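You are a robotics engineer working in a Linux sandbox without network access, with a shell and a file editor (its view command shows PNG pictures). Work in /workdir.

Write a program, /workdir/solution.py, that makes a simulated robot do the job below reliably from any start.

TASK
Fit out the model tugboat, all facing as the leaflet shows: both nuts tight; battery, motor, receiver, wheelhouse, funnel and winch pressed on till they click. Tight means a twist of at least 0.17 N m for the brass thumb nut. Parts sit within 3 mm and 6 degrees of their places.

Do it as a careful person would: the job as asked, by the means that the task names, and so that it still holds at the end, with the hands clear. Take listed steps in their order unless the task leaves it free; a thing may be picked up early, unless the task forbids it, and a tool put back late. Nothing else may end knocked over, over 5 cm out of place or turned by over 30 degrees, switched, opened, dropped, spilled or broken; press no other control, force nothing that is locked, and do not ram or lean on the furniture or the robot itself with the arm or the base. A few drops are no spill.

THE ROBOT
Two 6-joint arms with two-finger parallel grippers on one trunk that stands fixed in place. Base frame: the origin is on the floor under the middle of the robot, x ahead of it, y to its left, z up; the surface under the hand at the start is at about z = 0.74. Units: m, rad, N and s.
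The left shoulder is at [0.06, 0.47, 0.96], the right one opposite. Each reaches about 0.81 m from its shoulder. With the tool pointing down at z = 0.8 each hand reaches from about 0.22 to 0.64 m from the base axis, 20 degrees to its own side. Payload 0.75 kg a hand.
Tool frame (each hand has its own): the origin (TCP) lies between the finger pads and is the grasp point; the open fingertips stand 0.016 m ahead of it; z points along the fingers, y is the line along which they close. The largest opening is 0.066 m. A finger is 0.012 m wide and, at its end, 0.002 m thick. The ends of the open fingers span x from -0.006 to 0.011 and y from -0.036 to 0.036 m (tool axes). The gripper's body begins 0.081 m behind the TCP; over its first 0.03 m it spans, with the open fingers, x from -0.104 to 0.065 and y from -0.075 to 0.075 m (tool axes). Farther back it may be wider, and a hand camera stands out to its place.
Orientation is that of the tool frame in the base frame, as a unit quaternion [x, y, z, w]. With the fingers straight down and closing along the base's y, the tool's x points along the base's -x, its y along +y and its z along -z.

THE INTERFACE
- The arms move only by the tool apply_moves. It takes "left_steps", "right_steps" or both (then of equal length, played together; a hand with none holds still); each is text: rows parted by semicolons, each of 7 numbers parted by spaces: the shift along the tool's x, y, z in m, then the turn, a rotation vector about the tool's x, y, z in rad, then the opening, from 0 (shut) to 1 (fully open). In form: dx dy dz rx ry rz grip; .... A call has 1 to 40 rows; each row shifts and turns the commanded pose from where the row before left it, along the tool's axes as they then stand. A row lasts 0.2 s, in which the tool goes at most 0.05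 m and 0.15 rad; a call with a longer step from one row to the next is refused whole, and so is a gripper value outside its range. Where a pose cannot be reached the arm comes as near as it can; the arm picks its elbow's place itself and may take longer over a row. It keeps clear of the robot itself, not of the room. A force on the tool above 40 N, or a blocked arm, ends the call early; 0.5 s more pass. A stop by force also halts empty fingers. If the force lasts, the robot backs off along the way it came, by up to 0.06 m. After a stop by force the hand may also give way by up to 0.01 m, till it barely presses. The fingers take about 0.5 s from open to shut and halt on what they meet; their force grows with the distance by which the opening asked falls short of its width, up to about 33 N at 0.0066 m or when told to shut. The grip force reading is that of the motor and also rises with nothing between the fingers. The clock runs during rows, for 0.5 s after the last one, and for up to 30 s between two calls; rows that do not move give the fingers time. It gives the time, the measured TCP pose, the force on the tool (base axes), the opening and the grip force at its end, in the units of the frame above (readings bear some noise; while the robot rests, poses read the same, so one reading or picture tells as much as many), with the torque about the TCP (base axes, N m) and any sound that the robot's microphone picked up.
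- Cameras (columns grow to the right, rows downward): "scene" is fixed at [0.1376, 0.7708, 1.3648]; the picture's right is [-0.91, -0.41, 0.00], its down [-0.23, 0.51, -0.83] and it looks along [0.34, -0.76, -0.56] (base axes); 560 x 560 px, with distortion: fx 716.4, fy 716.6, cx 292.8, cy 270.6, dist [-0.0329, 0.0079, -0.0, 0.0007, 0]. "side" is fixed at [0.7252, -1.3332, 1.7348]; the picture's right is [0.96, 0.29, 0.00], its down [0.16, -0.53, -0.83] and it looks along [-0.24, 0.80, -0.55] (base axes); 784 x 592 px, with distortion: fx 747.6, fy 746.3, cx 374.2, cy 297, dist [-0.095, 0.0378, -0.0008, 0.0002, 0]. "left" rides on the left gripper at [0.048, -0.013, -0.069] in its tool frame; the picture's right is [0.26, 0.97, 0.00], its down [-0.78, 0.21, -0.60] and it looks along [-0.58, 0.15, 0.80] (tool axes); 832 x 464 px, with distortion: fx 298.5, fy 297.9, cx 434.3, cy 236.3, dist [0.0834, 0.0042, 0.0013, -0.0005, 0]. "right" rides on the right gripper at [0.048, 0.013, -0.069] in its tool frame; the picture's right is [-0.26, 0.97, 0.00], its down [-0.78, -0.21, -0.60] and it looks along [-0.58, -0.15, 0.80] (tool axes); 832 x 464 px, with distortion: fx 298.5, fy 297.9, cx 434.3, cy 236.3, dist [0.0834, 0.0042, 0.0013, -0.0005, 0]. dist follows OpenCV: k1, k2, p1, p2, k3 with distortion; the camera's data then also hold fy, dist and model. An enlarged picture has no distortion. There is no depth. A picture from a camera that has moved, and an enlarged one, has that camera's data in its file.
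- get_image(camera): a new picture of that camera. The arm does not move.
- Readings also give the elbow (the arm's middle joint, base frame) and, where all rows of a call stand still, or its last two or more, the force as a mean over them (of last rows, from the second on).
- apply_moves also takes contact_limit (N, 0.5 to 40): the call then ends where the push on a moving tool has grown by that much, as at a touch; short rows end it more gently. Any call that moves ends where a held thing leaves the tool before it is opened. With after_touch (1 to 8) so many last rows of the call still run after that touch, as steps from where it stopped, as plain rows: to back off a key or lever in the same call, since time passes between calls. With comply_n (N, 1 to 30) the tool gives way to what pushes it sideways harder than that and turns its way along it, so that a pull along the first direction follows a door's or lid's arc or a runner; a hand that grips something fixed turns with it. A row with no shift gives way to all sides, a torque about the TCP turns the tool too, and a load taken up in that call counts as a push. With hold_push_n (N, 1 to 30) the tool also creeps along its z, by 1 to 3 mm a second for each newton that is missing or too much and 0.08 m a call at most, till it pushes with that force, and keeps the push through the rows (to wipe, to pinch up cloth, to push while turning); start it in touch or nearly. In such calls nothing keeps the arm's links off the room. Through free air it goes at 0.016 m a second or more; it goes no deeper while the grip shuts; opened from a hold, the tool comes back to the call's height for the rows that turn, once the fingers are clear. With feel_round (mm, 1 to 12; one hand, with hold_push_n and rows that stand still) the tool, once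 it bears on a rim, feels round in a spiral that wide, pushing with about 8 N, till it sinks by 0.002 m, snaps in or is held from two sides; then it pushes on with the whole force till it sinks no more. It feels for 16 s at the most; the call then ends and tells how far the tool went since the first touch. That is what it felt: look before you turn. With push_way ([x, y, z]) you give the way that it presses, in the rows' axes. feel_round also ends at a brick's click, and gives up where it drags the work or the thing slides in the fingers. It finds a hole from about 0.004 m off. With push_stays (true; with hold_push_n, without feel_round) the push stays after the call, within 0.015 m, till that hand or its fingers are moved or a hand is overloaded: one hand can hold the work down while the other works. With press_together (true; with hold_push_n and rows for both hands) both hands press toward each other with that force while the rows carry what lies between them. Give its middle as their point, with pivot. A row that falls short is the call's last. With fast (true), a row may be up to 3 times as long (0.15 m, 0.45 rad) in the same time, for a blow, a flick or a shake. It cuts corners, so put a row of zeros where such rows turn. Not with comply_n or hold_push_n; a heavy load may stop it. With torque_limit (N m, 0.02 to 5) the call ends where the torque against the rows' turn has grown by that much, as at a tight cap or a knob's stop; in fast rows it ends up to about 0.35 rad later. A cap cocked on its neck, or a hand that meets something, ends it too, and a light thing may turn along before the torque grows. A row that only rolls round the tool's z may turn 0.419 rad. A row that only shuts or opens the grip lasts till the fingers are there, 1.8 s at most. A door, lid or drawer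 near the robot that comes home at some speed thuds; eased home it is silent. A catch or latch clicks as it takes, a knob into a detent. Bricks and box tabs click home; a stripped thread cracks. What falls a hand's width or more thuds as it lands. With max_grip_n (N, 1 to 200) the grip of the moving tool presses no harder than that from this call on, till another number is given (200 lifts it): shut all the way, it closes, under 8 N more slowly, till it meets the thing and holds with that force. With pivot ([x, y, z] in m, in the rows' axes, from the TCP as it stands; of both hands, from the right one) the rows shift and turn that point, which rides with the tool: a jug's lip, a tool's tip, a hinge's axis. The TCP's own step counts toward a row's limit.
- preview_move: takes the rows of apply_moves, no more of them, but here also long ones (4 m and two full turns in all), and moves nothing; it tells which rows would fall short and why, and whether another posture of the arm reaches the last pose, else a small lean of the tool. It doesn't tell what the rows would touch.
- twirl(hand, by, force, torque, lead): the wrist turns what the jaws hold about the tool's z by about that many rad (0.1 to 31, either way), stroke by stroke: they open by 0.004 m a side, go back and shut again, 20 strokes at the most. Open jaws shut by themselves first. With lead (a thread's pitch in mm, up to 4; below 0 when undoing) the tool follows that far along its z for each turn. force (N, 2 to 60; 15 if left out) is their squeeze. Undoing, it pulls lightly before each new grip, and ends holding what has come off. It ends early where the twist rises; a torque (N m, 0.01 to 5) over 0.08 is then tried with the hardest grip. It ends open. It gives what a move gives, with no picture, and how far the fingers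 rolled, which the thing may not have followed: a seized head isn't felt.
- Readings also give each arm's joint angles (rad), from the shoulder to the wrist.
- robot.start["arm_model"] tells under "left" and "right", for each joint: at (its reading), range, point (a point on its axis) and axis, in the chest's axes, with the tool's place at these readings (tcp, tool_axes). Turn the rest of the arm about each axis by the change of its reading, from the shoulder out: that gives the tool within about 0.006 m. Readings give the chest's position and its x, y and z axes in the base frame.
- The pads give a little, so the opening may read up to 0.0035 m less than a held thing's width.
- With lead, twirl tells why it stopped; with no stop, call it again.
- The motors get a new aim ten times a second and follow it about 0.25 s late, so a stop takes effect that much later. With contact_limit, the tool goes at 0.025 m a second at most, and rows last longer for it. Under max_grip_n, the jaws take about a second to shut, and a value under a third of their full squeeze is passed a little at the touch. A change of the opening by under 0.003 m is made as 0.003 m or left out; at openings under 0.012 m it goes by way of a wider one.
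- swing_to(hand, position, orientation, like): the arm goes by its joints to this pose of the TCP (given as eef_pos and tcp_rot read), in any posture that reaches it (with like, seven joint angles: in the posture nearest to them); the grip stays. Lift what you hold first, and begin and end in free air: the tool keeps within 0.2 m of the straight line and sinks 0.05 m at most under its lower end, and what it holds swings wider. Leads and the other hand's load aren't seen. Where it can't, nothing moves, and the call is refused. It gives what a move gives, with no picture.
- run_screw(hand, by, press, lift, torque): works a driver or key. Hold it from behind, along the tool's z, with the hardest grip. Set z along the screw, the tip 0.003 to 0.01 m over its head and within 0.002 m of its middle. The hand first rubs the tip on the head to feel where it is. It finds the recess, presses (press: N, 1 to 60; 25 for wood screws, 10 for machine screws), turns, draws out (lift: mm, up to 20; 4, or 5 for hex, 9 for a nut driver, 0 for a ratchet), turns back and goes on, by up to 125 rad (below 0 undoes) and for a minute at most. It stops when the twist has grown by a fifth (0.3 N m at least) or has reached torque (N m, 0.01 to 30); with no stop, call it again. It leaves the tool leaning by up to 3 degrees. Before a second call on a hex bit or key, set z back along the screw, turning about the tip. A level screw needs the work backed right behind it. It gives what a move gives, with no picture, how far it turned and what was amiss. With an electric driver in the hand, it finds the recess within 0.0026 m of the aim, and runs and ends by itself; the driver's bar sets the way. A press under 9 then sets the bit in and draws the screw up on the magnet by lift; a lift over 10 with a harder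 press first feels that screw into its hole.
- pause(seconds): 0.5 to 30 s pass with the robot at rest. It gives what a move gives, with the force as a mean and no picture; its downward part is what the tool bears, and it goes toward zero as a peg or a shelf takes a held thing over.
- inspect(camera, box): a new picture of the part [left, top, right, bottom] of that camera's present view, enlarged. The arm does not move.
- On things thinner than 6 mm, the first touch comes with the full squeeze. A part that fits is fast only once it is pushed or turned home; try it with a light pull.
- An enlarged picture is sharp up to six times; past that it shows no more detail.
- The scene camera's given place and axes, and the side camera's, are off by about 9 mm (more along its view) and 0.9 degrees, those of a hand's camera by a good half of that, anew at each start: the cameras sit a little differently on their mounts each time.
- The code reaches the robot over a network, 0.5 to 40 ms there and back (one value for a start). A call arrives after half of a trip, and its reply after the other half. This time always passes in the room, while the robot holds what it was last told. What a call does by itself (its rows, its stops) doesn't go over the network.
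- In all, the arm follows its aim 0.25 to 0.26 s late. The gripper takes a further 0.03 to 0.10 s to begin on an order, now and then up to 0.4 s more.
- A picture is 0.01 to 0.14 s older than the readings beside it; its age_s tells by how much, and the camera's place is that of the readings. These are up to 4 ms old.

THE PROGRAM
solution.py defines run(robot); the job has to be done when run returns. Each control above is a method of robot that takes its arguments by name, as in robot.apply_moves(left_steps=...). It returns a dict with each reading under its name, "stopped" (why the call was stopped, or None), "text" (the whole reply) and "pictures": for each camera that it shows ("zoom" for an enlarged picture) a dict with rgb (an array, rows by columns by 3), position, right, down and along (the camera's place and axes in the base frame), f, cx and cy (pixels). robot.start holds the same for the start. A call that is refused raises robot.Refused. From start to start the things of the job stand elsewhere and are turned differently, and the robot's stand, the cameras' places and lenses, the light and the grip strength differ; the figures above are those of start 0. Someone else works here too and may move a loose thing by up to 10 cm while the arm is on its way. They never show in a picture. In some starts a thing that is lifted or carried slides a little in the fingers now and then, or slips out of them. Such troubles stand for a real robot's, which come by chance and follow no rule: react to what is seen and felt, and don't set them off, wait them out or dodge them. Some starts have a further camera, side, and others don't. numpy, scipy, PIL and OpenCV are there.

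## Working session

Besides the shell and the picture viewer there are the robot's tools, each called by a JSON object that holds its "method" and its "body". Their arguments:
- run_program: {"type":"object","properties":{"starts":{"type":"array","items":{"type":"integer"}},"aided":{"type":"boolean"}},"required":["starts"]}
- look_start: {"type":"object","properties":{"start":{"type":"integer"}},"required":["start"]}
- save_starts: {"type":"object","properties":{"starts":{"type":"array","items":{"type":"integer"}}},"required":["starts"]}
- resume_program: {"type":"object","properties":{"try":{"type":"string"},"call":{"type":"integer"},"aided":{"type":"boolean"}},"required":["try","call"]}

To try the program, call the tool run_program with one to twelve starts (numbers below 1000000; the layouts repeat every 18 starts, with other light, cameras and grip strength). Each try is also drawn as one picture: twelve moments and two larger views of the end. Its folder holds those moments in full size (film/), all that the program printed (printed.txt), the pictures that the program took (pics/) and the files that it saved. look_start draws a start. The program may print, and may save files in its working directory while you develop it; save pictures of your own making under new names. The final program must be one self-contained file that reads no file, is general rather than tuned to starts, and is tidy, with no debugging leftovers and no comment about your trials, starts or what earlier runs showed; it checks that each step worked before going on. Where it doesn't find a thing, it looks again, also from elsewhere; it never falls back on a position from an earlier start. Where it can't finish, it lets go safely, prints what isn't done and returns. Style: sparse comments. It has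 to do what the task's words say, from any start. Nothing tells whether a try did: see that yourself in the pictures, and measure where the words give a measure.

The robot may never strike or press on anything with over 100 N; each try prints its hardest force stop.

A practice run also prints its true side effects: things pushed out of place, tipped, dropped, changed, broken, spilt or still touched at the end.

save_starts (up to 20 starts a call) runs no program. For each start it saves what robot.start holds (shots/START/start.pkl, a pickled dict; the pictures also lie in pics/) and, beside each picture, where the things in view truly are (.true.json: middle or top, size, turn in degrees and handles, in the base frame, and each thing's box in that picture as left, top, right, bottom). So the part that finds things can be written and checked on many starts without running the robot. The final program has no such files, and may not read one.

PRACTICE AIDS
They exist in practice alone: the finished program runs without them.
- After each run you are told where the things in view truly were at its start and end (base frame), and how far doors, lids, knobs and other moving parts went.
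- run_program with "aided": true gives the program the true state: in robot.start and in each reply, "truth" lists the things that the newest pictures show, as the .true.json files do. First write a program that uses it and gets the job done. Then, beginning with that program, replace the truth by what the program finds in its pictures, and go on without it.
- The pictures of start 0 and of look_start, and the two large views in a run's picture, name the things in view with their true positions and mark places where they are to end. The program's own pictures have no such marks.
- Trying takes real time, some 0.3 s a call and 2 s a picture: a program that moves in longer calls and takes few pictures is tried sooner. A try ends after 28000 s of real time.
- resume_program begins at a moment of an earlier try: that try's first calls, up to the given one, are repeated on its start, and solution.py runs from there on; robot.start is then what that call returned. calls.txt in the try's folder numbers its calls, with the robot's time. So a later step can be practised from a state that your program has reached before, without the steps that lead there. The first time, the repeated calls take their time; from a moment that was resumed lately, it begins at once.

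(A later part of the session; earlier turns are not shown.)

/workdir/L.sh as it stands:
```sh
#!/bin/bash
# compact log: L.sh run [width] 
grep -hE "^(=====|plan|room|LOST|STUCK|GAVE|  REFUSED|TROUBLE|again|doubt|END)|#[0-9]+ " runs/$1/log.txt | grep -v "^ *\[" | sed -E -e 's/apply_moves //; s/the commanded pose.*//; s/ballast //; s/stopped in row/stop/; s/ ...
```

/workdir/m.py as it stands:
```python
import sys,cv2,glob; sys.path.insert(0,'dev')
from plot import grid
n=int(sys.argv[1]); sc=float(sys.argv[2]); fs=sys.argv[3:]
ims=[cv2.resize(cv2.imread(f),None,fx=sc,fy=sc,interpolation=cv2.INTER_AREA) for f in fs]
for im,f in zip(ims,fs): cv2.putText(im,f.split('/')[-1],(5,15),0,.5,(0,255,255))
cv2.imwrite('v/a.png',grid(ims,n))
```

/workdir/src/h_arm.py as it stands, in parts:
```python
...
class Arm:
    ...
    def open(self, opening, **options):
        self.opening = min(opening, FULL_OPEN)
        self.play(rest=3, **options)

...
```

```bash
cd /workdir && for k in 25 26 34; do echo "## $k"; ./L.sh 043_start$k 60 | tr '\n' ' ' | sed -E 's/#[0-9]+ //g; s/the [LR] : \[[^]]*\]//g; s/ [0-9]+ t [0-9]+ / /g' | cut -c1-2200; echo; done
```

```text
## 25
  bar | room [-0.016 0. 0. ] 0.005 0.017 | L 5 t0 c0.0 | L 44 t15 c2.3 | TROUBLE the bar sits badly in the fingers | L 44 t-15 c1.4 |   bar | room [-0.024 0. 0. ] 0.011 0.029 | L 5 t0 c0.0 | R 14 t5 c0.2 | L 44 t5 c0.2 | feel |  stop 2 (left |   battery | L 56 t-10 c0.8 | p27 snap |   motor | L 26 t-10 c0.7 | feel |  stop 2 (left | p27 snap |   servo | R 23 t5 c0.2 | L 23 t-10 c0.2 |   receiver | L 32 t5 c0.2 | p27 snap |   deck | L 44 t0 c0.0 |   thumb nut | L 25 t10 c1.9 | feel |  stop 2 (lef | tq0.13 | tq0.25 |   thumb nut | R 25 t40 c2.7 | L 25 t0 c0.0 | tq0.13 | tq0.25 |   wheelhouse | L 40 t0 c0.0 | p22 snap |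   funnel | L 26 t0 c0.3 | p22 snap |   winch | L 28 t10 c1.7 | feel |  stop 2 (left | p22 snap |  

## 26
  bar | R 44 t20 c1.2 | L 44 t5 c0.5 | TROUBLE the bar sits badly in the fingers | L 44 t-10 c0.4 | TROUBLE the bar sits badly in the fingers | L 44 t5 c2.6 |   bar | R 14 t0 c0.0 | L 44 t5 c0.5 |   battery | L 56 t0 c0.0 | {} | stop 6 : the held thing left the tool; | LOST the battery | L 56 t-40 c1.5 | LOST the battery | L 56 t-40 c1.4 | L 56 t0 c0.0 | p27 snap |   motor | L 26 t30 s-20 c8.6 | {} | stop 6 : the held thing left the tool; | LOST the motor | L 26 t30 c5.6 | L 26 t0 c0.0 | feel |  stop 2 (le | p27 snap |   servo | R 23 t0 c0.0 | L 12 t5 c0.2 |   receiver | L 32 t0 c0.0 | p14 snap |   deck | L 44 t0 c0.0 | feel |  stop 2 (left |   thumb nut | R 25 t5 c0.1 | L 25 t0 c0.0 | feel |  stop 2 (left h | tq0.13 | tq0.25 |   thumb nut | R 25 t15 c0.6 | L 25 t0 c0.0 | tq0.13 | tq0.25 |   wheelhouse | L 40 t0 c0.0 | p22 snap |   funnel | R 26 t42 c3.1 | L 26 t0 c0.0 | p22 snap |   winch | R 20 t10 c0.3 | L 28 t0 c0.1 | feel |  stop 2 (lef | p27 snap |  

## 34
  bar | L 44 t0 c0.0 | room [-0.132 0. 0. ] -0.083 0.004 | R 5 t15 c0.5 | R 44 t-35 c2.3 | R 44 t10 c0.1 |   bar | R 44 t0 c0.1 |   battery | L 56 t0 c0.0 | LOST the battery | L 56 t0 c0.0 | p22 snap |   motor | L 26 t-15 c0.3 | p22 snap |   servo | R 23 t5 c0.0 |   receiver | L 32 t0 c0.1 | p22 snap |   deck | R 44 t0 c0.7 |   thumb nut | R 25 t-5 c0.0 | L 25 t0 c0.1 | tq0.13 | tq0.25 |   thumb nut | R 25 t0 c0.0 | tq0.13 | tq0.25 |   wheelhouse | L 40 t-30 c1.3 | L 40 t0 c0.0 | p22 snap |   funnel | R 26 t5 c0.0 | {} thud | feel |  | feel |  | feel |  | TROUBLE it does not go in | R 26 t5 c0.0 | feel |  | feel |  | feel |  | TROUBLE it does not go in | R 26 t5 c0.0 | feel |  | R 26 t7 c0.5 | LOST the funnel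 | L 42 t-5 s-10 c7.4 | L 26 t40 c1.5 | L 26 t10 c0.6 | feel |  | feel |  | R 26 t10 c0.5 | feel |  | L 26 t6 c0.7 | feel |  | p27 | stop 4 40 N | L 26 t5 c0.4 | LOST the funnel | L 26 t8 c0.9 | feel |  stop 2 (left hand | p14 snap |   winch | R 28 t5 c0.0 | feel |  | p22 snap |  
```

```bash
cd /workdir && awk '/===== funnel/,/===== winch/' runs/043_start34/log.txt | grep -v "   lower" | grep -v checkpoint | sed -E 's/apply_moves \{.hold_push_n.: 5, .feel_round.: 4\} \| the (left|right) tool went since the first touch/feel/' | cut -c1-150 | head -42; grep -n "deck" runs/043_start20/log.txt | head -12 | cut -c1-150
```

```text
===== funnel call 621 t 1943
plan funnel right w 26 tilt 5 skew 0 cost 0.0 0.4
  #622 apply_moves {} | heard: thud
seek funnel 1.24/0 1.23/0 0.00/0
shut 0.0245 0.026000000000000002 [ 1.42 -0.3  -0.02  0.07 -0.04  0.04]
held funnel 0.66 175 [-0.04  0.2   0.15  0.07 -0.31  0.  ] slid 0.71 179 [ 0.25  0.3   0.77  0.37 -0.39  0.02]
onward 0.5 inf 0.05
held funnel 0.66 177 [-0.15  0.25  0.09  0.22 -0.25  0.02] slid 0.71 178 [ 0.06  0.23  0.92  0.37 -0.09 -0.1 ]
locate deck 0.59 340 [ 0.67 13.08  0.49  0.15  0.12  3.69]
at [ 0.02 -0.26  9.93 -0.   -0.5   0.22] [-0.16 -0.24  1.17]
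at [ 2.45 -1.35  6.46 -0.11 -1.    0.29] [-0.21 -0.16  5.75]
at [ 2.43 -1.25  6.46 -0.11 -1.    0.29] [ 0.06 -0.12  6.25]
at [ 2.43 -1.25  6.46 -0.11 -1.    0.29] [ 0.06 -0.12  6.25]
  #645 feel: [0.0011, -0.0059, -0.0002]
at [-3.63 -3.63  6.24 -0.06 -0.58 -0.18] [-0.29  0.16  5.93]
held funnel 0.66 177 [-0.12  0.21  0.08  0.07 -0.51  0.02] slid 0.68 179 [ 0.22  0.17  1.15  0.28 -0.42  0.13]
locate deck 0.59 411 [-2.41 -0.26  0.15 -0.07  0.14  0.12]
at [-0.15 -0.22 10.7  -0.1  -0.1   0.01] [0.61 0.72 0.55]
at [ 0.63 -0.64  6.51 -0.16 -0.35  0.01] [0.37 0.21 5.74]
at [ 0.14 -0.33  6.6  -0.18 -0.19  0.01] [-0.48 -0.78  6.4 ]
at [ 0.14 -0.33  6.6  -0.18 -0.19  0.01] [-0.48 -0.78  6.4 ]
  #656 feel: [0.0073, -0.0107, -0.0004]
at [-8.37 -9.55  6.62  0.3  -0.43  0.61] [-0.14  0.53  6.22]
held funnel 0.64 175 [ 0.19  0.26  0.12  0.17 -1.52 -0.01] slid 0.71 180 [ 0.77  0.24  1.11  0.47 -1.92 -0.12]
locate deck 0.63 406 [-1.43  0.18 -0.03 -0.08  0.14 -0.1 ]
at [-0.59  0.6   6.95 -0.13  0.18 -0.43] [-3.2  -4.61  0.3 ]
at [ 2.32  0.11  6.69 -0.38 -0.51 -0.43] [-1.56 -2.7   4.45]
at [ 2.48  0.09  6.7  -0.45 -0.6  -0.59] [-1.85 -2.9   6.43]
at [ 2.48  0.09  6.7  -0.45 -0.6  -0.59] [-1.85 -2.9   6.43]
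  #672 feel: [0.0036, -0.0084, -0.0002]
at [-4.79 -5.14  6.73 -0.11 -1.03  0.08] [-0.25  0.23  6.24]
TROUBLE it does not go in
set [ 0.62  0.21 -0.15  0.01  0.03 -0.29] [0.05 0.19 1.88]
plan funnel right w 26 tilt 5 skew 0 cost 0.0 0.6
seek funnel 1.19/0 1.19/0 0.66/180 0.39/90 0.35/90
shut 0.0241 0.026000000000000002 [ 0.81  0.35 -0.3  -0.08  0.31  0.01]
held funnel 0.69 176 [ 0.49 -0.12  0.09  0.18  0.2  -0.  ] slid 0.71 170 [ 0.38  0.14  0.45  0.53  0.13 -0.64]
onward 0.6 4.6 0.04
held funnel 0.67 174 [ 0.55 -0.1   0.09  0.13  0.16  0.05] slid 0.68 175 [ 0.4   0.05  0.82  0.31 -0.06 -0.62]
locate deck 0.6 415 [-2.01  0.31  0.3  -0.06  0.13 -0.  ]
at [ 0.22 -0.12  6.73 -0.06 -0.31  0.15] [1.28 1.46 5.74]
at [ 0.22 -0.12  6.73 -0.06 -0.32  0.24] [0.66 0.93 4.18]
7:plan deck left w 44 tilt 0 skew 0 cost 0.0 54.3
8:locate deck 0.38 732 [ -2.36 -10.1    0.4   -0.01  -0.21   0.02]
26:plan deck left w 44 tilt 0 skew 0 cost 0.0 54.3
27:locate deck 0.44 593 [ 6.17 -0.09  0.17  0.21 -0.18 -0.09]
35:held deck 0.33 719 [-0.41  0.04 -0.24  0.06 -0.05  0.24] slid 0.32 719 [ 0.55  0.   -0.75 -0.48 -1.19  0.07]
42:locate deck 0.44 603 [ 0.44  0.34  0.3   0.14 -0.1  -0.1 ]
315:===== deck call 349 t 1132
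316:plan deck left w 44 tilt 0 skew 0 cost 0.0 0.0
318:locate deck 0.42 652 [ 0.26  1.25  0.6   0.04 -0.21 -0.44]
325:held deck 0.42 885 [-0.02 -0.   -0.4   0.2  -0.12  0.79] slid 0.43 881 [-0.44 -0.02 -0.54  0.19 -0.37  0.85]
327:held deck 0.51 885 [ 0.02 -0.05 -0.44  0.21  0.02  0.83] slid 0.51 879 [-0.66 -0.05 -0.59  0.22 -0.23  0.85]
340:locate deck 0.24 637 [ 0.67  0.11 -0.82 -0.03 -0.02  0.4 ]
```

```bash
cd /workdir && python3 - <<'EOF'
import glob,re,numpy as np
for what in ('hull','deck'):
    S=[]
    for f in glob.glob('runs/04[23]_start*/log.txt'):
        if any(k in f for k in('start20','042_start22','042_start23')): continue
        sec=''
        for l in open(f):
            if l.startswith('====='): sec=l.split()[1]
            if l.startswith('locate '+what): S.append((float(l.split()[2]),f[5:16],sec,l.split()[3]))
    S.sort(); print(what,len(S),np.percentile([s[0] for s in S],[0,1,5,25,50,75,100])); print(S[:22])
EOF
```

```text
hull 223 [0.43 0.51 0.55 0.61 0.65 0.69 0.82]
[(0.43, '042_start24', 'servo', '454'), (0.48, '043_start34', 'motor', '806'), (0.51, '042_start19', 'motor', '837'), (0.51, '042_start19', 'receiver', '450'), (0.52, '042_start28', 'receiver', '434'), (0.52, '043_start34', 'receiver', '441'), (0.53, '043_start25', 'ballast', '662'), (0.53, '043_start32', 'receiver', '438'), (0.53, '043_start34', 'battery', '886'), (0.54, '043_start25', 'ballast', '904'), (0.54, '043_start27', 'motor', '440'), (0.55, '042_start24', 'servo', '425'), (0.55, '042_start24', 'servo', '533'), (0.55, '043_start27', 'receiver', '435'), (0.55, '043_start29', 'battery', '926'), (0.55, '043_start29', 'receiver', '465'), (0.56, '042_start19', 'servo', '598'), (0.56, '043_start25', 'ballast', '884'), (0.56, '043_start29', 'ballast', '723'), (0.57, '042_start18',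 'receiver', '455'), (0.57, '042_start21', 'receiver', '469'), (0.57, '042_start24', 'ballast', '968')]
deck 372 [0.26   0.3142 0.5855 0.71   0.78   0.87   0.96  ]
[(0.26, '042_start28', 'deck', '610'), (0.3, '042_start19', 'deck', '577'), (0.3, '042_start28', 'deck', '545'), (0.3, '042_start28', 'deck', '611'), (0.32, '042_start19', 'deck', '625'), (0.49, '042_start21', 'thumb', '417'), (0.5, '042_start19', 'thumb', '518'), (0.51, '043_start32', 'thumb', '627'), (0.52, '042_start28', 'thumb', '363'), (0.52, '043_start34', 'funnel', '413'), (0.52, '043_start34', 'thumb', '470'), (0.54, '043_start29', 'thumb', '498'), (0.55, '043_start27', 'thumb', '525'), (0.55, '043_start34', 'funnel', '426'), (0.55, '043_start34', 'funnel', '433'), (0.56, '043_start34', 'funnel', '402'), (0.58, '042_start19', 'deck', '605'), (0.58, '042_start24', 'thumb', '395'), (0.58, '043_start34', 'funnel', '430'), (0.59, '042_start18', 'thumb', '466'), (0.59, '043_start34', 'funnel', '340'), (0.59, '043_start34', 'funnel', '411')]
```

```bash
cd /workdir && awk '/===== wheelhouse/,/===== funnel/' runs/043_start34/log.txt | tail -n 22 | cut -c1-150; sed -n 615,626p runs/043_start34/calls.txt | tr '\n' ';'; ls runs/043_start34 | grep -E "^o6[0-6]"; ls runs/043_start34/film; grep -l thud runs/04[0-3]*/log.txt; grep -h -B2 -A1 thud runs/04[23]*/log.txt | cut -c1-140 | head -40
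```

```text
held wheelhouse 0.55 249 [-0.31 -0.09  0.2   0.07  0.25  0.16] slid 0.57 247 [-0.28 -0.12  0.4   0.01  0.38  0.14]
locate deck 0.89 614 [-1.07 -0.93  1.24  0.16 -0.08 -0.07]
== checkpoint over_607 call 607
   lower [ 1.2 -0.6 11.5] [-0.6 -1.   0.2] 0.0 0.66
   lower [0.2 0.3 5.7] [-0.7 -1.3 -0.3] 0.0 0.8
   lower [-0.4 -1.   2.5] [-0.8 -0.9  0.1] 0.0 0.96
   lower [-0.5  0.3 -5. ] [-0.8 -0.9  0.1] 0.0 0.4
at [-0.29 -0.46  5.   -0.77  0.87 -0.1 ] [ 1.63 -1.98  0.4 ]
at [ 0.06  0.07  1.91 -0.53  0.63 -0.05] [ 0.62 -0.86  4.08]
at [ 0.06  0.07  1.91 -0.53  0.63 -0.05] [ 0.62 -0.86  4.08]
at [ 0.06  0.07  1.91 -0.53  0.63 -0.05] [ 0.62 -0.86  4.08]
pressed 14 [380.5  31.  881.2] [-2.23  3.98 13.09]
  #613 apply_moves {'hold_push_n': 22} | heard: snap
pressed 22 [380.4  31.1 880.2] [-5.29  7.75 19.44]
   relax [-4.94  6.57  6.12]
   relax [  8.55 -12.01   5.81]
   relax [-8.44 13.39  5.46]
   relax [  8.06 -10.96   6.02]
   relax [-8.63 11.97  4.95]
TRUE wheelhouse [ 1.45  1.64 21.    0.  ] tilt 1
== checkpoint done_621 call 621
===== funnel call 621 t 1943
615 1274.2 s apply_moves;616 1275.5 s apply_moves;617 1276.8 s apply_moves;618 1278.1 s apply_moves;619 1279.4 s apply_moves;620 1281.6 s apply_moves;621 1283.7 s apply_moves;622 1285.2 s apply_moves;623 1285.9 s swing_to;624 1291.7 s apply_moves;625 1299.0 s apply_moves;626 1299.0 s get_image;o605_held.jpg
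o607_hover.jpg
o626_lying.jpg
o634_held.jpg
o637_hover.jpg
o650_hover.jpg
o661_hover.jpg
00_0s.png
01_61s.png
02_152s.png
03_248s.png
04_351s.png
05_547s.png
06_758s.png
07_1116s.png
08_1306s.png
09_1618s.png
10_1898s.png
11_2334s.png
runs/043_start34/log.txt
===== funnel call 621 t 1943
plan funnel right w 26 tilt 5 skew 0 cost 0.0 0.4
  #622 apply_moves {} | heard: thud
seek funnel 1.24/0 1.23/0 0.00/0
```

```bash
cd /workdir && for f in runs/043_start*/log.txt; do awk '/relax/{gsub(/ +/," "); printf "%s ", $0; n=1; next} n{print " <" prev; n=0} !/relax/{prev=substr($0,1,14)}' $f; done | sed 's/ relax //g' | cut -c1-170 | awk 'length>60' | head -40; grep -c relax runs/043_start*/log.txt
```

```text
[-3.29 3.03 6.4 ] [ 6.41 -5.6 4.83] [-7.66 7.74 2.2 ] [ 7.05 -7.13 3.64] [-7.08 6.8 1.97]  <pressed 4 [470
[-2.96 1.48 8.38] [10.5 -5.71 -0.04] [-5.91 4.47 -4.19] [10.42 -5.81 0.53] [-6.98 5.02 -3.88]  <pressed 27 [49
[-4.32 1.47 6.64] [ 9.14 -3.57 -1.55] [-4.51 2.25 -6.26]  <pressed 27 [50
[-3.48 2.41 8.79] [ 8.98 -6.01 0.15] [-7.26 5.23 -1.33] [ 9.14 -6.77 1.28] [-7.95 5.55 -0.55]  <pressed 27 [49
[-3.41 1.16 4.38] [ 3.63 -1.99 2.77] [-3.73 1.75 -1.21] [ 3.55 -2.2 3.44] [-2.98 1.81 -0.76]  <pressed 4 [506
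[-4.98 3.45 3.36] [ 8.39 -6.9 2.12] [-8.25 6.75 0.76] [ 9.01 -7.42 2.51] [-8.89 6.89 1.49]  <pressed 4 [495
[-5.58 3.04 5.44] [ 9.36 -6.95 4.33] [-9.57 6.51 2.94] [ 8.92 -6.29 4.96] [-8.74 6.05 1.77]  <pressed 22 [49
[-3.54 0.7 4.8 ] [ 6.33 -3.47 1.26] [-5.12 2.27 -1.19] [ 3.83 -2.28 5.04] [-3.85 1.65 -1.48]  <pressed 22 [50
[-3.82 1.52 5.32] [ 7.05 -3.49 2.06] [-6.61 3.42 -2.13] [ 7.29 -3.46 3.25] [-6.78 3.24 -1.96]  <pressed 22 [50
[-3.1 1.7 2.34] [ 3.69 -2.14 5.68] [-3. 2.07 -0.03]  <pressed 4 [507
[-3.52 2.27 5.47] [ 8.92 -7.09 0.02] [-7.37 5.82 -1.28] [ 7.17 -5.98 0.91] [-6.56 5.45 -2.67]  <pressed 27 [46
[-2.91 1.26 4.63] [ 4.83 -3.39 4.13] [-3.23 1.94 -1.58]  <pressed 22 [47
[-5.42 4.12 5.71] [10.05 -8.4 2.51] [-9.71 8.08 1.72] [ 7.47 -7. 3.17] [-8.12 6.48 1.43]  <pressed 27 [46
[2.61 8.82 2.88] [-4.87 -4.58 4.05] [1.43 4.64 7.28] [-3.63 -3.22 3.05] [1.69 3.35 7.67]  <pressed 4 [348
[-5.03 7.98 7.25] [ 7.08 -12.07 2.4 ] [-5.29 9.46 -1.89] [ 7.66 -11.91 2.26] [-5.27 9.42 -2.39]  <pressed 27 [37
[-2.39 3.99 10.12] [ 7.68 -12.91 2.56] [-8.01 12.42 5.94] [ 7.38 -12.19 2.82] [-7.84 11.96 5.35]  <pressed 27 [ 3
[-4.56 -7.86 5.11] [ 7.47 11.08 3.82] [ -6.63 -10.39 -0.67] [ 7.16 11.63 2.96] [-6.62 -9.56 -1.6 ]  <pressed 22 [37
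[-2.6 -2.65 3.11] [3.09 4.03 6.46] [-3.84 -5.33 -0.19] [4.68 5.95 6.07] [-5.64 -6.81 1.95]  <pressed 14 [37
[-2.24 2.26 5.09] [ 6.14 -7.25 0.34] [-5.14 7.72 -0.87] [ 7.28 -9.55 0.64] [-5.33 8.21 -1.14]  <pressed 22 [38
[-3.16 4.61 9.54] [ 7.73 -10.75 1.01] [-8.8 11.87 4.47] [ 7.5 -10.64 1.3 ] [-8.41 11.73 4.23]  <pressed 27 [39
[6.86 6.26 4.64] [-4.41 -6.29 4.6 ] [5.17 4.92 6.87] [-4.48 -6.22 4.44] [4.98 4.78 7.2 ]  <pressed 4 [417
[-3.72 3.8 5.48] [ 6.33 -7.24 3.91] [-7.18 8.66 3.53] [ 8.21 -10.07 4.64] [-7.63 9.75 3.31]  <pressed 22 [38
[-4.63 -6.33 9. ] [ 7.34 11.19 4.98] [ -9.13 -13.17 6.34] [ 8.5 12.61 4.48] [ -9.9 -14.62 6.76]  <pressed 27 [38
[-5.72 7.64 6.91] [ 8.72 -13.32 2.84] [-9.06 12.96 5.15] [ 8.84 -12.85 4.03] [-9.23 12.99 4.44]  <pressed 22 [38
[-0.87 3.06 2.07] [ 2.85 -3.99 6.9 ] [-2.36 3.83 3.45]  <set [-0.21  0.
[ 6.36 -3.9 -3.41] [-1.27 5.69 -3.14] [ 3.82 -3.54 -3.17] [-0.88 4.31 -3.01]  <   drag [-1.1 
[-1.75 -4.4 2.69] [2.37 6.65 5.75] [-2.73 -6.13 4.62] [2.26 5.85 5.45] [-2.02 -6.05 4.77]  <set [ 1.68 -0.
[-1.53 -4.37 2.96] [2.7 6.3 5.58] [-2.1 -5.86 4.62] [2.62 6.61 5.56] [-2.67 -5.43 4.64]  <set [ 0.09 -1.
[-2.31 3. 3.34] [ 4.64 -5.98 5.08] [-5.67 6.64 1.57] [ 5.76 -7.65 3.65] [-5.85 7.75 1.75]  <pressed 4 [402
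[-3.36 3.47 5.21] [ 8.21 -10.22 1.1 ] [-6.36 9.21 -0.87] [ 8.5 -10.37 1.72] [-6.27 8.94 -1.6 ]  <pressed 22 [42
[-4.02 4.94 9.53] [ 8.94 -11.05 1.38] [-8.48 9.62 1.36] [ 8.61 -11.02 1.28] [-8.81 10.76 2.39]  <  #359 apply_m
[8.04 0.51 3.38] [ 3.55 4.73 -0.29] [4.42 0.95 2.18] [0.89 5.08 2.03] [ 4.79 -2.59 5.83]  <   drag [13.4 
[-3.26 -3.07 2.76] [4.81 4.08 6.32] [-4.59 -4.1 3.59] [5.88 4.86 5.38] [-4.7 -4.32 3.36]  <set [ 1.46 -0.
[-4.53 5.7 5.12] [ 5.04 -8. 1.39] [-4.34 6.57 -1.21] [ 5.32 -7.39 4.68] [-6.29 8.86 0.3 ]  <pressed 22 [35
[-3.31 -5.43 6.43] [4.69 6.67 4.71] [-4.63 -6.71 2.88] [4.53 6.5 5.46] [-3.86 -6.3 1.51]  <pressed 22 [35
[-3.52 -4.53 6.3 ] [6.38 8.23 5.38] [-5.85 -8.02 3.12] [6.38 8.3 5.2 ] [-6.25 -8.74 3.4 ]  <pressed 22 [36
[-2.84 4.17 5.12] [ 7.29 -11.07 2. ] [-4.95 8.9 -1.44] [ 7.84 -10.88 1.34] [-5.06 8.96 -1.81]  <pressed 22 [37
[-3.38 5.43 10.5 ] [ 7.55 -12.1 2.02] [-7.41 12.61 4.59] [ 7. -11.71 2.01] [-7.74 11.99 3.92]  <pressed 27 [38
[-4.94 6.57 6.12] [ 8.55 -12.01 5.81] [-8.44 13.39 5.46] [ 8.06 -10.96 6.02] [-8.63 11.97 4.95]  <pressed 22 [38
[-2.77 2.09 4.05] [ 2.53 -2.21 8.25] [-3.56 2.76 3.9 ] [ 4.09 -3.29 7.23] [-4.33 3.24 4.1 ]  <set [-1.15  0.
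runs/043_start20/log.txt:9
runs/043_start25/log.txt:44
runs/043_start26/log.txt:18
runs/043_start27/log.txt:30
runs/043_start29/log.txt:32
runs/043_start32/log.txt:57
runs/043_start34/log.txt:37
runs/043_start35/log.txt:5
```

```bash
cd /workdir && grep -A12 "^   drag" runs/043_start32/log.txt | grep -v lower | cut -c1-120 | head -40; python3 m.py 2 0.7 runs/043_start34/film/08_1306s.png runs/043_start34/o637_hover.jpg
```

```text
   drag [-24.8  -0.1  -0.1] [ 2.4 -3.4  1.1]
   drag [-35.7  -5.6  -0.2] [ 7.83 -5.53 -2.39]
   drag [-30.   -4.5  -0.2] [ 7.75 -4.29 -2.64]
   drag [-14.6   1.5  -0.2] [ 7.08 -3.19 -3.02]
   drag [-1.1  2.  -0.2] [ 6.36 -3.9  -3.41]
   relax [ 6.36 -3.9  -3.41]
   relax [-1.27  5.69 -3.14]
   relax [ 3.82 -3.54 -3.17]
   relax [-0.88  4.31 -3.01]
locate hull 0.7 604 [-0.89 -2.88  0.04  0.15 -0.05  2.34]
plan ballast bar right w 14 tilt 40 skew -10 cost 3.2 10.5
seek ballast bar 0.82/0 0.81/0 0.00/0
--
   drag [-25.   0.   0.] [-1.13  1.55  5.81]
   drag [-40.9  -6.5  -0.1] [11.22 -8.6   3.16]
   drag [-22.6 -11.2  -0. ] [11.72 -3.57  5.12]
   drag [-11.9  -8.7  -0.2] [11.68 -0.16  4.99]
   drag [-11.   -8.2  -0.4] [11.1   2.88  6.  ]
   drag [13.4  7.5 -0. ] [8.04 0.51 3.38]
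   relax [8.04 0.51 3.38]
   relax [ 3.55  4.73 -0.29]
   relax [4.42 0.95 2.18]
   relax [0.89 5.08 2.03]
   relax [ 4.79 -2.59  5.83]
== checkpoint done_479 call 479
===== deck call 479 t 1418
locate deck 0.86 626 [ 1.22  0.48  0.62  0.07 -0.2  -0.29]
locate deck 0.86 623 [ 1.24  0.49  0.64  0.08 -0.22 -0.31]
TRUE deck [ 0.99 -0.16 -0.    0.  ] tilt 0
== checkpoint done_480 call 480
===== thumb nut call 480 t 1419
```

```bash
cd /workdir && sed -n '/^class Outline/,$p' src/b_model.py; cat src/i_find.py | sed -n 1,104p
```

```text
class Outline:
    """Points along the edges of a model that a view shows, with the change of tone due across each.
    T is the model's pose in the camera's axes; others are further (model, pose) pairs in sight."""

    def __init__(self, model, view, T, others=(), pitch=6.0, border=3):
        self.view = view
        a, b = model.points[model.ends[:, 0]], model.points[model.ends[:, 1]]
        facing = np.einsum('efk,ek->ef', model.faces, inv(T)[:3, 3] - a) >= 0
        shown = np.where(model.smooth, facing[:, 0] != facing[:, 1], facing.any(1))
        length = norm(view.project(apply(T, a)) - view.project(apply(T, b)))
        total = np.cumsum(np.minimum(length, 3000) * shown / pitch)
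        marks = np.arange(0.5, total[-1])
        self.edge = np.searchsorted(total, marks)
        self.t = (total[self.edge] - marks) / np.diff(total, prepend=0)[self.edge]
        self.P = b[self.edge] + (a - b)[self.edge] * self.t[:, None]
        self.along = ((b - a) / norm(b - a)[:, None])[self.edge]
        self.step = np.zeros_like(self.P)
        X = apply(T, self.P)
        self.keep(view.inside(view.project(X), border) & (X[:, 2] > 0.02))
        X = apply(T, self.P)
        across = np.cross(self.along @ T[:3, :3].T, X)
        across *= (0.8 * X[:, 2] / view.focal[0] / (norm(across) + 1e-12))[:, None]
        depth, tone, normal, index = (v.reshape(2, len(X), *v.shape[1:]) for v in
                                      cast([(model, T), *others], np.vstack([X - across, X + across])))
        self.step = (tone[1] - tone[0]) * np.where((index < 0).any(0), 0.6, 1)[:, None]
        near = 1 - 3 / view.focal[0] - 0.3 * MM / X[:, 2]
        free = (depth.max(0) > near) & ((depth > near) | (index == 0)).all(0)
        seam = (norm(self.step) < 1e-3) & (norm(normal[0] - normal[1]) < 0.3) & (index[0] == index[1])
        self.keep(free & ~seam & (index == 0).any(0))

    def keep(self, which):
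        self.edge, self.t, self.P = self.edge[which], self.t[which], self.P[which]
        self.along, self.step = self.along[which], self.step[which]

    def place(self, T):
        uv = self.view.project(apply(T, self.P))
        d = self.view.project(apply(T, self.P + self.along * 1e-4)) - uv
        d /= norm(d)[:, None] + 1e-12
        return uv, d[:, ::-1] * [1, -1]

    def slopes(self, T, uv, normal):
        """Pixels that each point moves across its edge for a shift along the model's axes."""
        steps = self.view.project(apply(T, self.P[:, None] + np.eye(3) * 1e-5)) - uv[:, None]
        return np.einsum('nak,nk->na', steps, normal) / 1e-5

    def measure(self, uv, normal, reach):
        """Offsets and strengths of the edges found across each point."""
        step = max(1.0, reach / 12)
        s = np.arange(-np.ceil(reach / step) - 2, np.ceil(reach / step) + 3) * step
        tangent = normal[:, ::-1] * [1, -1]
        grid = (uv[:, None, None] + s[:, None, None] * normal[:, None, None]
                + np.array([-2.0, 0, 2.0])[:, None] * tangent[:, None, None])
        profile = sample(self.view.blurred(0.8 if step < 1.5 else 1.6), grid).mean(2)
        change = profile[:, 2:] - profile[:, :-2]
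        g = norm(change) * self.view.inside(grid[:, 1:-1, 1], 1)
        due = norm(self.step)[:, None]
        agree = np.einsum('nsc,nc->ns', change, self.step) / (norm(change) * due + 1e-9)
        trust = 1 - np.minimum(due / 0.35, 0.95) * np.clip(0.6 - agree, 0, 1)
        left, mid, right = g[:, :-2], g[:, 1:-1], g[:, 2:]
        peak = (mid > left) & (mid >= right)
        offset = s[2:-2] + step * np.where(peak, (left - right) / (2 * (left + right - 2 * mid) - 1e-9), 0)
        return offset, peak * trust[:, 1:-1] * mid ** 2 / (mid ** 2 + 0.09 ** 2)


def associate(offset, strength, moved, sigma):
    """Residual and weight of each point, from the likeliest of its edges."""
    r = offset - moved[:, None]
    likely = strength / (1 + (r / sigma) ** 2) ** 2
    best = likely.argmax(1)[:, None]
    return np.take_along_axis(r, best, 1)[:, 0], np.take_along_axis(likely, best, 1)[:, 0]


class Fit:
    def __init__(self, T, info, support, count):
        self.T, self.info, self.support, self.count = T, info, support, count


def fit(model, views, T, cov, others=(), reaches=(12, 6, 3), prior=None):
    """Settles a model on the edges in views taken from one place."""
    prior = T if prior is None else prior
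    stiffness = np.linalg.inv(cov)
    info, support, count = np.zeros((6, 6)), 0.0, 0
    for reach in reaches:
        J, offset, strength = [], [], []
        for view in views:
            line = Outline(model, view, T, others)
            if len(line.P) < 4:
                continue
            uv, normal = line.place(T)
            g = line.slopes(T, uv, normal)
            J.append(np.c_[g, np.cross(line.P, g)])
            o, s = line.measure(uv, normal, reach)
            offset.append(o)
            strength.append(s)
        if not J:
            return Fit(T, np.zeros((6, 6)), 0.0, 0)
        J, offset, strength = np.vstack(J), np.vstack(offset), np.vstack(strength)
        d, away = np.zeros(6), gap(prior, T)
        for sigma in np.geomspace(reach * 0.7, max(reach * 0.25, 0.9), 8):
            r, w = associate(offset, strength, J @ d, sigma)
            scale = 1 / (8 * max(sigma, 1.0) ** 2)
            info = scale * (J.T * w) @ J
            d += np.linalg.solve(info + stiffness, scale * (J.T * w) @ r - stiffness @ (away + d))
        T = nudge(T, d)
        support, count = associate(offset, strength, J @ d, 2.0)[1].mean(), len(J)
    return Fit(T, info, support, count)


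def slide(model, view, T, radius, others=(), turns=(0,), scales=(1,), sigma=2.5, keep=3):
    """The best places for a model's outline as the camera swivels and rolls: (score, pose) pairs."""
    line = Outline(model, view, T, others, pitch=7.0, border=-radius / 2)
    if len(line.P) < 6:
        return []
    line.keep(np.unique(np.linspace(0, len(line.P) - 1, 260).astype(int)))
    middle = apply(T, line.P).mean(0)
    sight = middle / norm(middle)
    step = max(1, int(sigma))
    ticks = np.arange(-(int(radius) // step), int(radius) // step + 1) * step
    pad = int(2 * radius) + 40
    field = cv2.copyMakeBorder(view.field(sigma), pad, pad, pad, pad, cv2.BORDER_CONSTANT)
    found = []
    for turn, scale in itertools.product(turns, scales):
        S = pose(rot(sight * turn), middle * (scale - 1)) @ T
        uv, n = line.place(S)
        doubled = np.c_[n[:, 0] ** 2 - n[:, 1] ** 2, 2 * n[:, 0] * n[:, 1]].astype(np.float32)
        corner = np.clip(np.round(uv).astype(int) + pad + ticks[0], 0, view.size + 2 * pad - 2 * ticks[-1] - 1)
        span = 2 * ticks[-1] + 1
        score = sum(field[v:v + span:step, u:u + span:step] @ w for (u, v), w in zip(corner, doubled)) / len(uv)
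        peaks = np.argwhere(score >= cv2.dilate(score, np.ones((5, 5))))
        for i, j in peaks[np.argsort(-score[tuple(peaks.T)])[:keep]]:
            aim = view.rays(view.project(middle) + [ticks[j], ticks[i]])[0]
            found.append((score[i, j], pose(rot(np.cross(sight, aim / norm(aim)))) @ S))
    return sorted(found, key=lambda f: -f[0])[:keep]



# ---------------------------------------------------------------- finding things

def camera(view):
    calibration = view.arm.calibration
    return calibration.tool(view.q) @ calibration.mount


def own_fingers(view):
    return [(fingers(round(view.width, 4)), inv(view.arm.calibration.mount))]


def doubt(view, T, cov):
    """Covariance, in its own axes, of the pose in which the view should show a thing at T."""
    calibration = view.arm.calibration
    J = adjoint(inv(T) @ camera(view))
    slopes = calibration.slopes(view.q)
    return J @ (slopes @ calibration.cov @ slopes.T + SHAKE) @ J.T + cov


def visible(view, P):
    """Where the view shows the points P, and which of them it shows clear of the fingers."""
    if not hasattr(view, 'hidden'):
        uv = np.stack(np.meshgrid(*(np.arange(0, n + 6, 6) for n in view.size)), -1)
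        hit = cast(own_fingers(view), view.rays(uv))[3].reshape(uv.shape[:2]) >= 0
        view.hidden = cv2.dilate(hit.astype(np.float32), np.ones((3, 3)))
    X = apply(inv(camera(view)), P)
    uv = view.project(X)
    return uv, view.inside(uv) & (X[..., 2] > 0.02) & (sample(view.hidden, uv / 6) < 0.1)


def plan_grid(step):
    return np.stack(np.meshgrid(np.arange(0.12, 0.9, step), np.arange(-0.8, 0.8, step), TABLE, indexing='ij'), -1)[:, :, 0]


def flatten(view, P):
    """The view's tones at the points P of a level plane, and the weight that each deserves."""
    uv, shown = visible(view, P)
    sight = camera(view)[:3, 3] - P
    steep = sight[..., 2] / norm(sight)
    return sample(view.blurred(0.8), uv), shown * (steep > 0.45) * steep ** 4


def greenness(tone, weight):
    green = tone @ np.array([-0.5, 1, -0.5], np.float32)
    return np.clip((green - np.median(green[weight > 0])) / 0.08 - 1, -0.3, 1)


def contrast(tone, weight):
    light = tone.mean(2)
    return np.clip(light - cv2.GaussianBlur(light, (0, 0), 4), -0.3, 0.3)


DECK_PATTERN = greenness, [(inset(OUTLINE, -15), -1), (OUTLINE, 1), (box(-75, 69, -22, 22, 0, 0)[[0, 2, 6, 4], :2], -1)]
HULL_PATTERN = contrast, [(inset(OUTLINE, -2), -1), (inset(OUTLINE, 4.3), 1), (inset(OUTLINE, 11), 0)]


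def match(pattern, views, height, foot=0.0, keep=6):
    """Likely poses of a boat-shaped thing whose pattern lies at a height over its foot."""
    feature, shapes = pattern
    step, half = 3 * MM, 64
    P = plan_grid(step) + UP * (foot + height)
    total, weights = 0, 1e-3
    for view in views:
        tone, weight = flatten(view, P)
        if weight.any():
            total, weights = total + feature(tone, weight) * weight, weights + weight
    image = np.pad(np.broadcast_to(total / weights, P.shape[:2]).astype(np.float32), half)
    found = []
    for yaw in np.arange(0, 360, 3) * DEG:
        template = np.zeros((2 * half + 1, 2 * half + 1), np.uint8) + 128
        for outline, value in shapes:
            corners = outline @ rot(UP * yaw)[:2, :2].T * MM / step + half
            cv2.fillPoly(template, [np.round(corners[:, ::-1] * 16).astype(np.int32)], 128 + 100 * value, cv2.LINE_AA, 4)
        score = cv2.matchTemplate(image, template.astype(np.float32) - 128, cv2.TM_CCORR)
        at = np.unravel_index(score.argmax(), score.shape)
        found.append((score[at], flat(P[at] - UP * height, yaw)))
    peaks = [f for i, f in enumerate(found) if f[0] >= max(found[i - 1][0], found[(i + 1) % len(found)][0])]
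    return [T for _, T in sorted(peaks, key=lambda f: -f[0])[:keep]]


def settle(model, views, T, cov, others=()):
    """Fits a model near the pose T (camera's axes), searching as widely as the covariance calls for."""
    view = views[0]
    points = model.points[::len(model.points) // 40 + 1]
    sigmas = np.linalg.cholesky(cov + 1e-12 * np.eye(6)).T
    uv = view.project(apply(T, points))
    near = view.inside(uv, -50)
    if not near.any():
        return Fit(T, np.zeros((6, 6)), 0.0, 0)
    moves = np.array([view.project(apply(nudge(T, d), points[near])) - uv[near] for d in sigmas])
    radius = 2.5 * np.sqrt((moves ** 2).sum((0, 2)).mean())
    starts = [T]
    if radius > 10:
        turn = np.sqrt(np.trace(cov[3:, 3:]))
        turns = np.arange(-int(min(2 * turn, 0.25) / 0.05), int(min(2 * turn, 0.25) / 0.05) + 1) * 0.05
        starts += [S for _, S in slide(model, view, T, min(radius, 90), others, turns, sigma=2.5 if radius < 30 else 4)]
    reaches = (6, 4, 3) if radius < 6 else (10, 6, 3) if radius < 30 else (20, 12, 6, 3)
    fits = [fit(model, views, S, cov * 4, others, reaches, prior=T) for S in starts]
    stiffness = np.linalg.inv(cov * 4)
    return max(fits, key=lambda f: f.support * np.sqrt(f.count) / (1 + gap(T, f.T) @ stiffness @ gap(T, f.T) / 40))
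```

```bash
cd /workdir; wc -l src/*; cat src/h_arm.py
```

```text
    91 src/a_math.py
   330 src/b_model.py
    59 src/c_gripper.py
   105 src/d_chain.py
    89 src/e_calib.py
    72 src/f_boat.py
   106 src/g_parts.py
   196 src/h_arm.py
   115 src/i_find.py
   225 src/ia_recognise.py
   288 src/j_plan.py
   194 src/k_scene.py
   328 src/l_hands.py
   186 src/m_job.py
    13 src/z_run.py
  2397 total


# ---------------------------------------------------------------- an arm

FULL_OPEN = 0.066
TRAVEL = TABLE + 0.22


class Trouble(Exception):
    pass


class Lost(Trouble):
    def __init__(self, thing):
        super().__init__(f'the {thing.kind.name} is not where it was')
        self.thing = thing


def upright(p, yaw=0.0, pitch=0.0):
    """A tool pose with the fingers down; at yaw 0 the camera is on the robot's side and pitch > 0 lifts it."""
    return pose(rot(UP * yaw) @ np.diag([-1.0, 1, -1]) @ rot([0, pitch, 0]), p)


def plumb(T, p):
    """The tool pose at p with the fingers straight down that is turned most like T."""
    return pose(turn_onto(T[:3, 2], -UP) @ T[:3, :3], p)


def raised(T, dz):
    return shift(0, 0, dz) @ T


def line(A, B, step=0.04, turn=0.12):
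    d = gap(A, B)
    n = int(max(norm(d[:3]) / step, norm(d[3:]) / turn)) + 1
    return [nudge(A, d * (i + 1) / n) for i in range(n)]


class Arm:
    """Poses are true ones, except for read (what the motors tell) and aim (what they were told).
    After a push or a stop the aim is adrift: known only roughly."""

    held, snapped, jolted = None, False, False

    def __init__(self, robot, side):
        self.robot, self.side = robot, side
        self.chain = Chain(robot.start['arm_model'][side], robot.start['chest position'])
        self.note(robot.start)
        self.calibration = Calibration(self.chain, inv(self.read) @ View(robot.start['pictures'][side]).given)
        self.aim, self.adrift, self.opening = self.read, True, self.width
        self.swing(raised(self.read, 0.01))

    def note(self, reply):
        self.reply = reply
        self.snapped |= 'snap' in reply['text']
        self.jolted |= 'passed its limit' in str(reply['stopped'])
        self.halted = bool(reply['stopped']) or 'out of reach' in reply['text']
        self.read = pose(Rotation.from_quat(reply[self.side + '_tcp_rot']).as_matrix(), reply[self.side + '_eef_pos'])
        self.q = self.chain.angles(self.read)
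        self.width = reply[self.side + '_width']
        self.force = np.array(reply.get(self.side + '_mean force', reply[self.side + '_force']))

    @property
    def T(self):
        return self.calibration.tool(self.q)

    def reading_for(self, T):
        return self.chain.tool(self.calibration.reading_for(self.chain.within(T)))

    def aim_for(self, T):
        """The aim that brings the sinking hand to T."""
        read = self.reading_for(T)
        out = read[:2, 3] - self.chain.shoulder[:2]
        return self.chain.within(shift(*(out * 0.004), 0.012 * norm(out)) @ read)

    def swing(self, aim):
        with contextlib.suppress(self.robot.Refused):
            self.note(self.robot.swing_to(hand=self.side, position=aim[:3, 3].tolist(), like=self.chain.posture(aim),
                                          orientation=Rotation.from_matrix(aim[:3, :3]).as_quat().tolist()))
            self.aim, self.adrift = aim, False
        self.check_hold()

    def play(self, aims=(), rest=2, **options):
        """Leads the aim through poses; False if the robot stopped on the way."""
        rows = []
        for aim in aims:
            for T in line(self.aim, aim, 0.048, 0.145):
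                rows.append(np.round(gap(self.aim, T), 6))
                self.aim = nudge(self.aim, rows[-1])
        rows += [np.zeros(6)] * rest
        grip = min(self.opening / FULL_OPEN, 1)
        for i in range(0, len(rows), 40):
            text = ';'.join(' '.join(f'{v:.6f}' for v in (*row, grip)) for row in rows[i:i + 40])
            self.note(self.robot.apply_moves(**{self.side + '_steps': text}, **options))
            if self.halted:
                self.aim, self.adrift = self.read, True
                break
        self.check_hold()
        return not self.halted

    def check_hold(self):
        thing = self.held
        if thing:
            thing.T = self.T @ self.grip
            if self.width < self.grasp.width - 5 * MM or 'left the tool' in str(self.reply['stopped']):
                self.held, thing.fallen = None, True
                raise Lost(thing)

    def travel(self, T, heights=lambda way: TRAVEL, pace=0.04):
        """Up, across and down to T; heights tells how high each pose of the way across has to be."""
        for _ in range(3):
            start = self.T
            turn = np.abs(self.chain.angles(start) - self.chain.angles(T)).max() + norm(start[:3, 2] - T[:3, 2])
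            count = int(max(norm(start[:2, 3] - T[:2, 3]) / pace, turn / 0.13)) + 2
            way = self.chain.between(start, T, np.linspace(0, 1, count))
            way[:, 2, 3] = np.maximum(way[:, 2, 3], heights(way))
            if self.adrift:
                self.play(self.chain.within(np.array(line(self.aim, raised(self.aim, way[0, 2, 3] - start[2, 3]), pace))))
                self.swing(self.chain.within(raised(self.read, 0.015)))
            near = raised(T, min(way[-1, 2, 3] - T[2, 3], 0.06))
            poses = [X for A, B in itertools.pairwise([self.T, *way]) for X in line(A, B, pace * 1.2, 0.14)]
            if self.play([self.aim_for(X) for X in poses + line(way[-1], near, 0.022) + line(near, T, 0.013)]):
                return
            if self.reply['stopped']:
                break
        raise Trouble('the hand is held up on its way')

    def descend(self, T):
        self.play(line(self.aim, self.aim_for(T), 0.015))

    def step(self, T, drop, point):
        """Sinks by drop while a point of the hand moves over its place at T. The sticky elbow is spared."""
        now = self.T
        error = gap(now @ point, raised(T, apply(now, point[:3, 3])[2] - apply(T, point[:3, 3])[2]) @ point)
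        J = adjoint(inv(point)) @ self.chain.slopes(self.q + self.calibration.x[:6])
        weight = np.linalg.inv(spread(0.4, 0.4, 0.4, 0.6, 0.6, 0.3))
        turn = np.linalg.solve(J.T @ weight @ J + np.diag([0, 0, 0.01 ** -2, 0, 0, 0]), J.T @ weight @ error)
        aim = raised(self.chain.tool(self.chain.angles(self.aim) + 0.8 * turn), -drop)
        return self.play(line(self.aim, self.chain.within(aim), 0.008))

    def lower(self, T, point, tolerance, clear=0.0):
        """Brings the hand down to T in shrinking steps, or till it is held up.
        It stays clear above T while it is far off to the side."""
        owed = 0
        for count in range(12):
            error = (self.T @ point - T @ point)[:3, 3]
            off = max(norm(error[:2]), abs(gap(T, self.T)[5]) * 0.03)
            log('   lower', np.round(error / MM, 1), np.round(gap(T, self.T)[3:] / DEG, 1), round(owed / MM, 1), self.force[2])
            held_up = owed > 24 * MM or owed > 2 * MM and self.force[2] > 7
            if held_up or error[2] < 1.2 * MM and (off < tolerance or count > 7):
                break
            drop = max(error[2], 0) * (0.55 if error[2] > 4 * MM else 0.9)
            if off > 2.5 * tolerance and count < 5:
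                drop = np.clip(0.6 * (error[2] - clear), 0, drop)
            before = self.read[2, 3]
            if not self.step(T, drop, point):
                raise Trouble('the hand met something on its way down')
            owed = 0 if before - self.read[2, 3] > 1.5 * MM else owed + drop

    def unstick(self):
        """The aim at which the shoulder, having last sunk, is about to rise."""
        out = norm(self.read[:2, 3] - self.chain.shoulder[:2])
        return self.chain.tool(self.chain.angles(self.aim) - [0, 0.045 * out, 0.006, 0, 0, 0])

    def rise(self, height, speed=0.012):
        start = self.unstick()
        way = np.array([start, *line(start, raised(start, height), speed)])
        return self.play(self.chain.within(way))

    def push(self, force, aims=(), rest=2, **options):
        """Bears straight down."""
        self.play(aims, rest, hold_push_n=force, push_way=np.round(-self.T[2, :3], 4).tolist(), **options)
        self.aim, self.adrift = self.read, True

    def relax(self):
        """Gives way to what pushes the hand sideways, which would make a finger rub on its way out."""
        for _ in range(5):
            if norm(self.force[:2]) > 3:
                log('   relax', self.force)
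                self.play([shift(*self.force[:2] * MM, 0) @ self.aim], rest=3)

    def roll(self, angle, **options):
        return self.play([self.aim @ flat((0, 0, 0), angle * share / 3) for share in (1, 2, 3)], **options)

    def open(self, opening, **options):
        self.opening = min(opening, FULL_OPEN)
        self.play(rest=3, **options)

    def picture(self, box=None):
        if box is None:
            view = View(self.robot.get_image(camera=self.side)['pictures'][self.side])
        else:
            view = View(self.robot.inspect(camera=self.side, box=[int(v) for v in box])['pictures']['zoom'])
        view.arm, view.width, view.q = self, self.width, self.q
        return view
```

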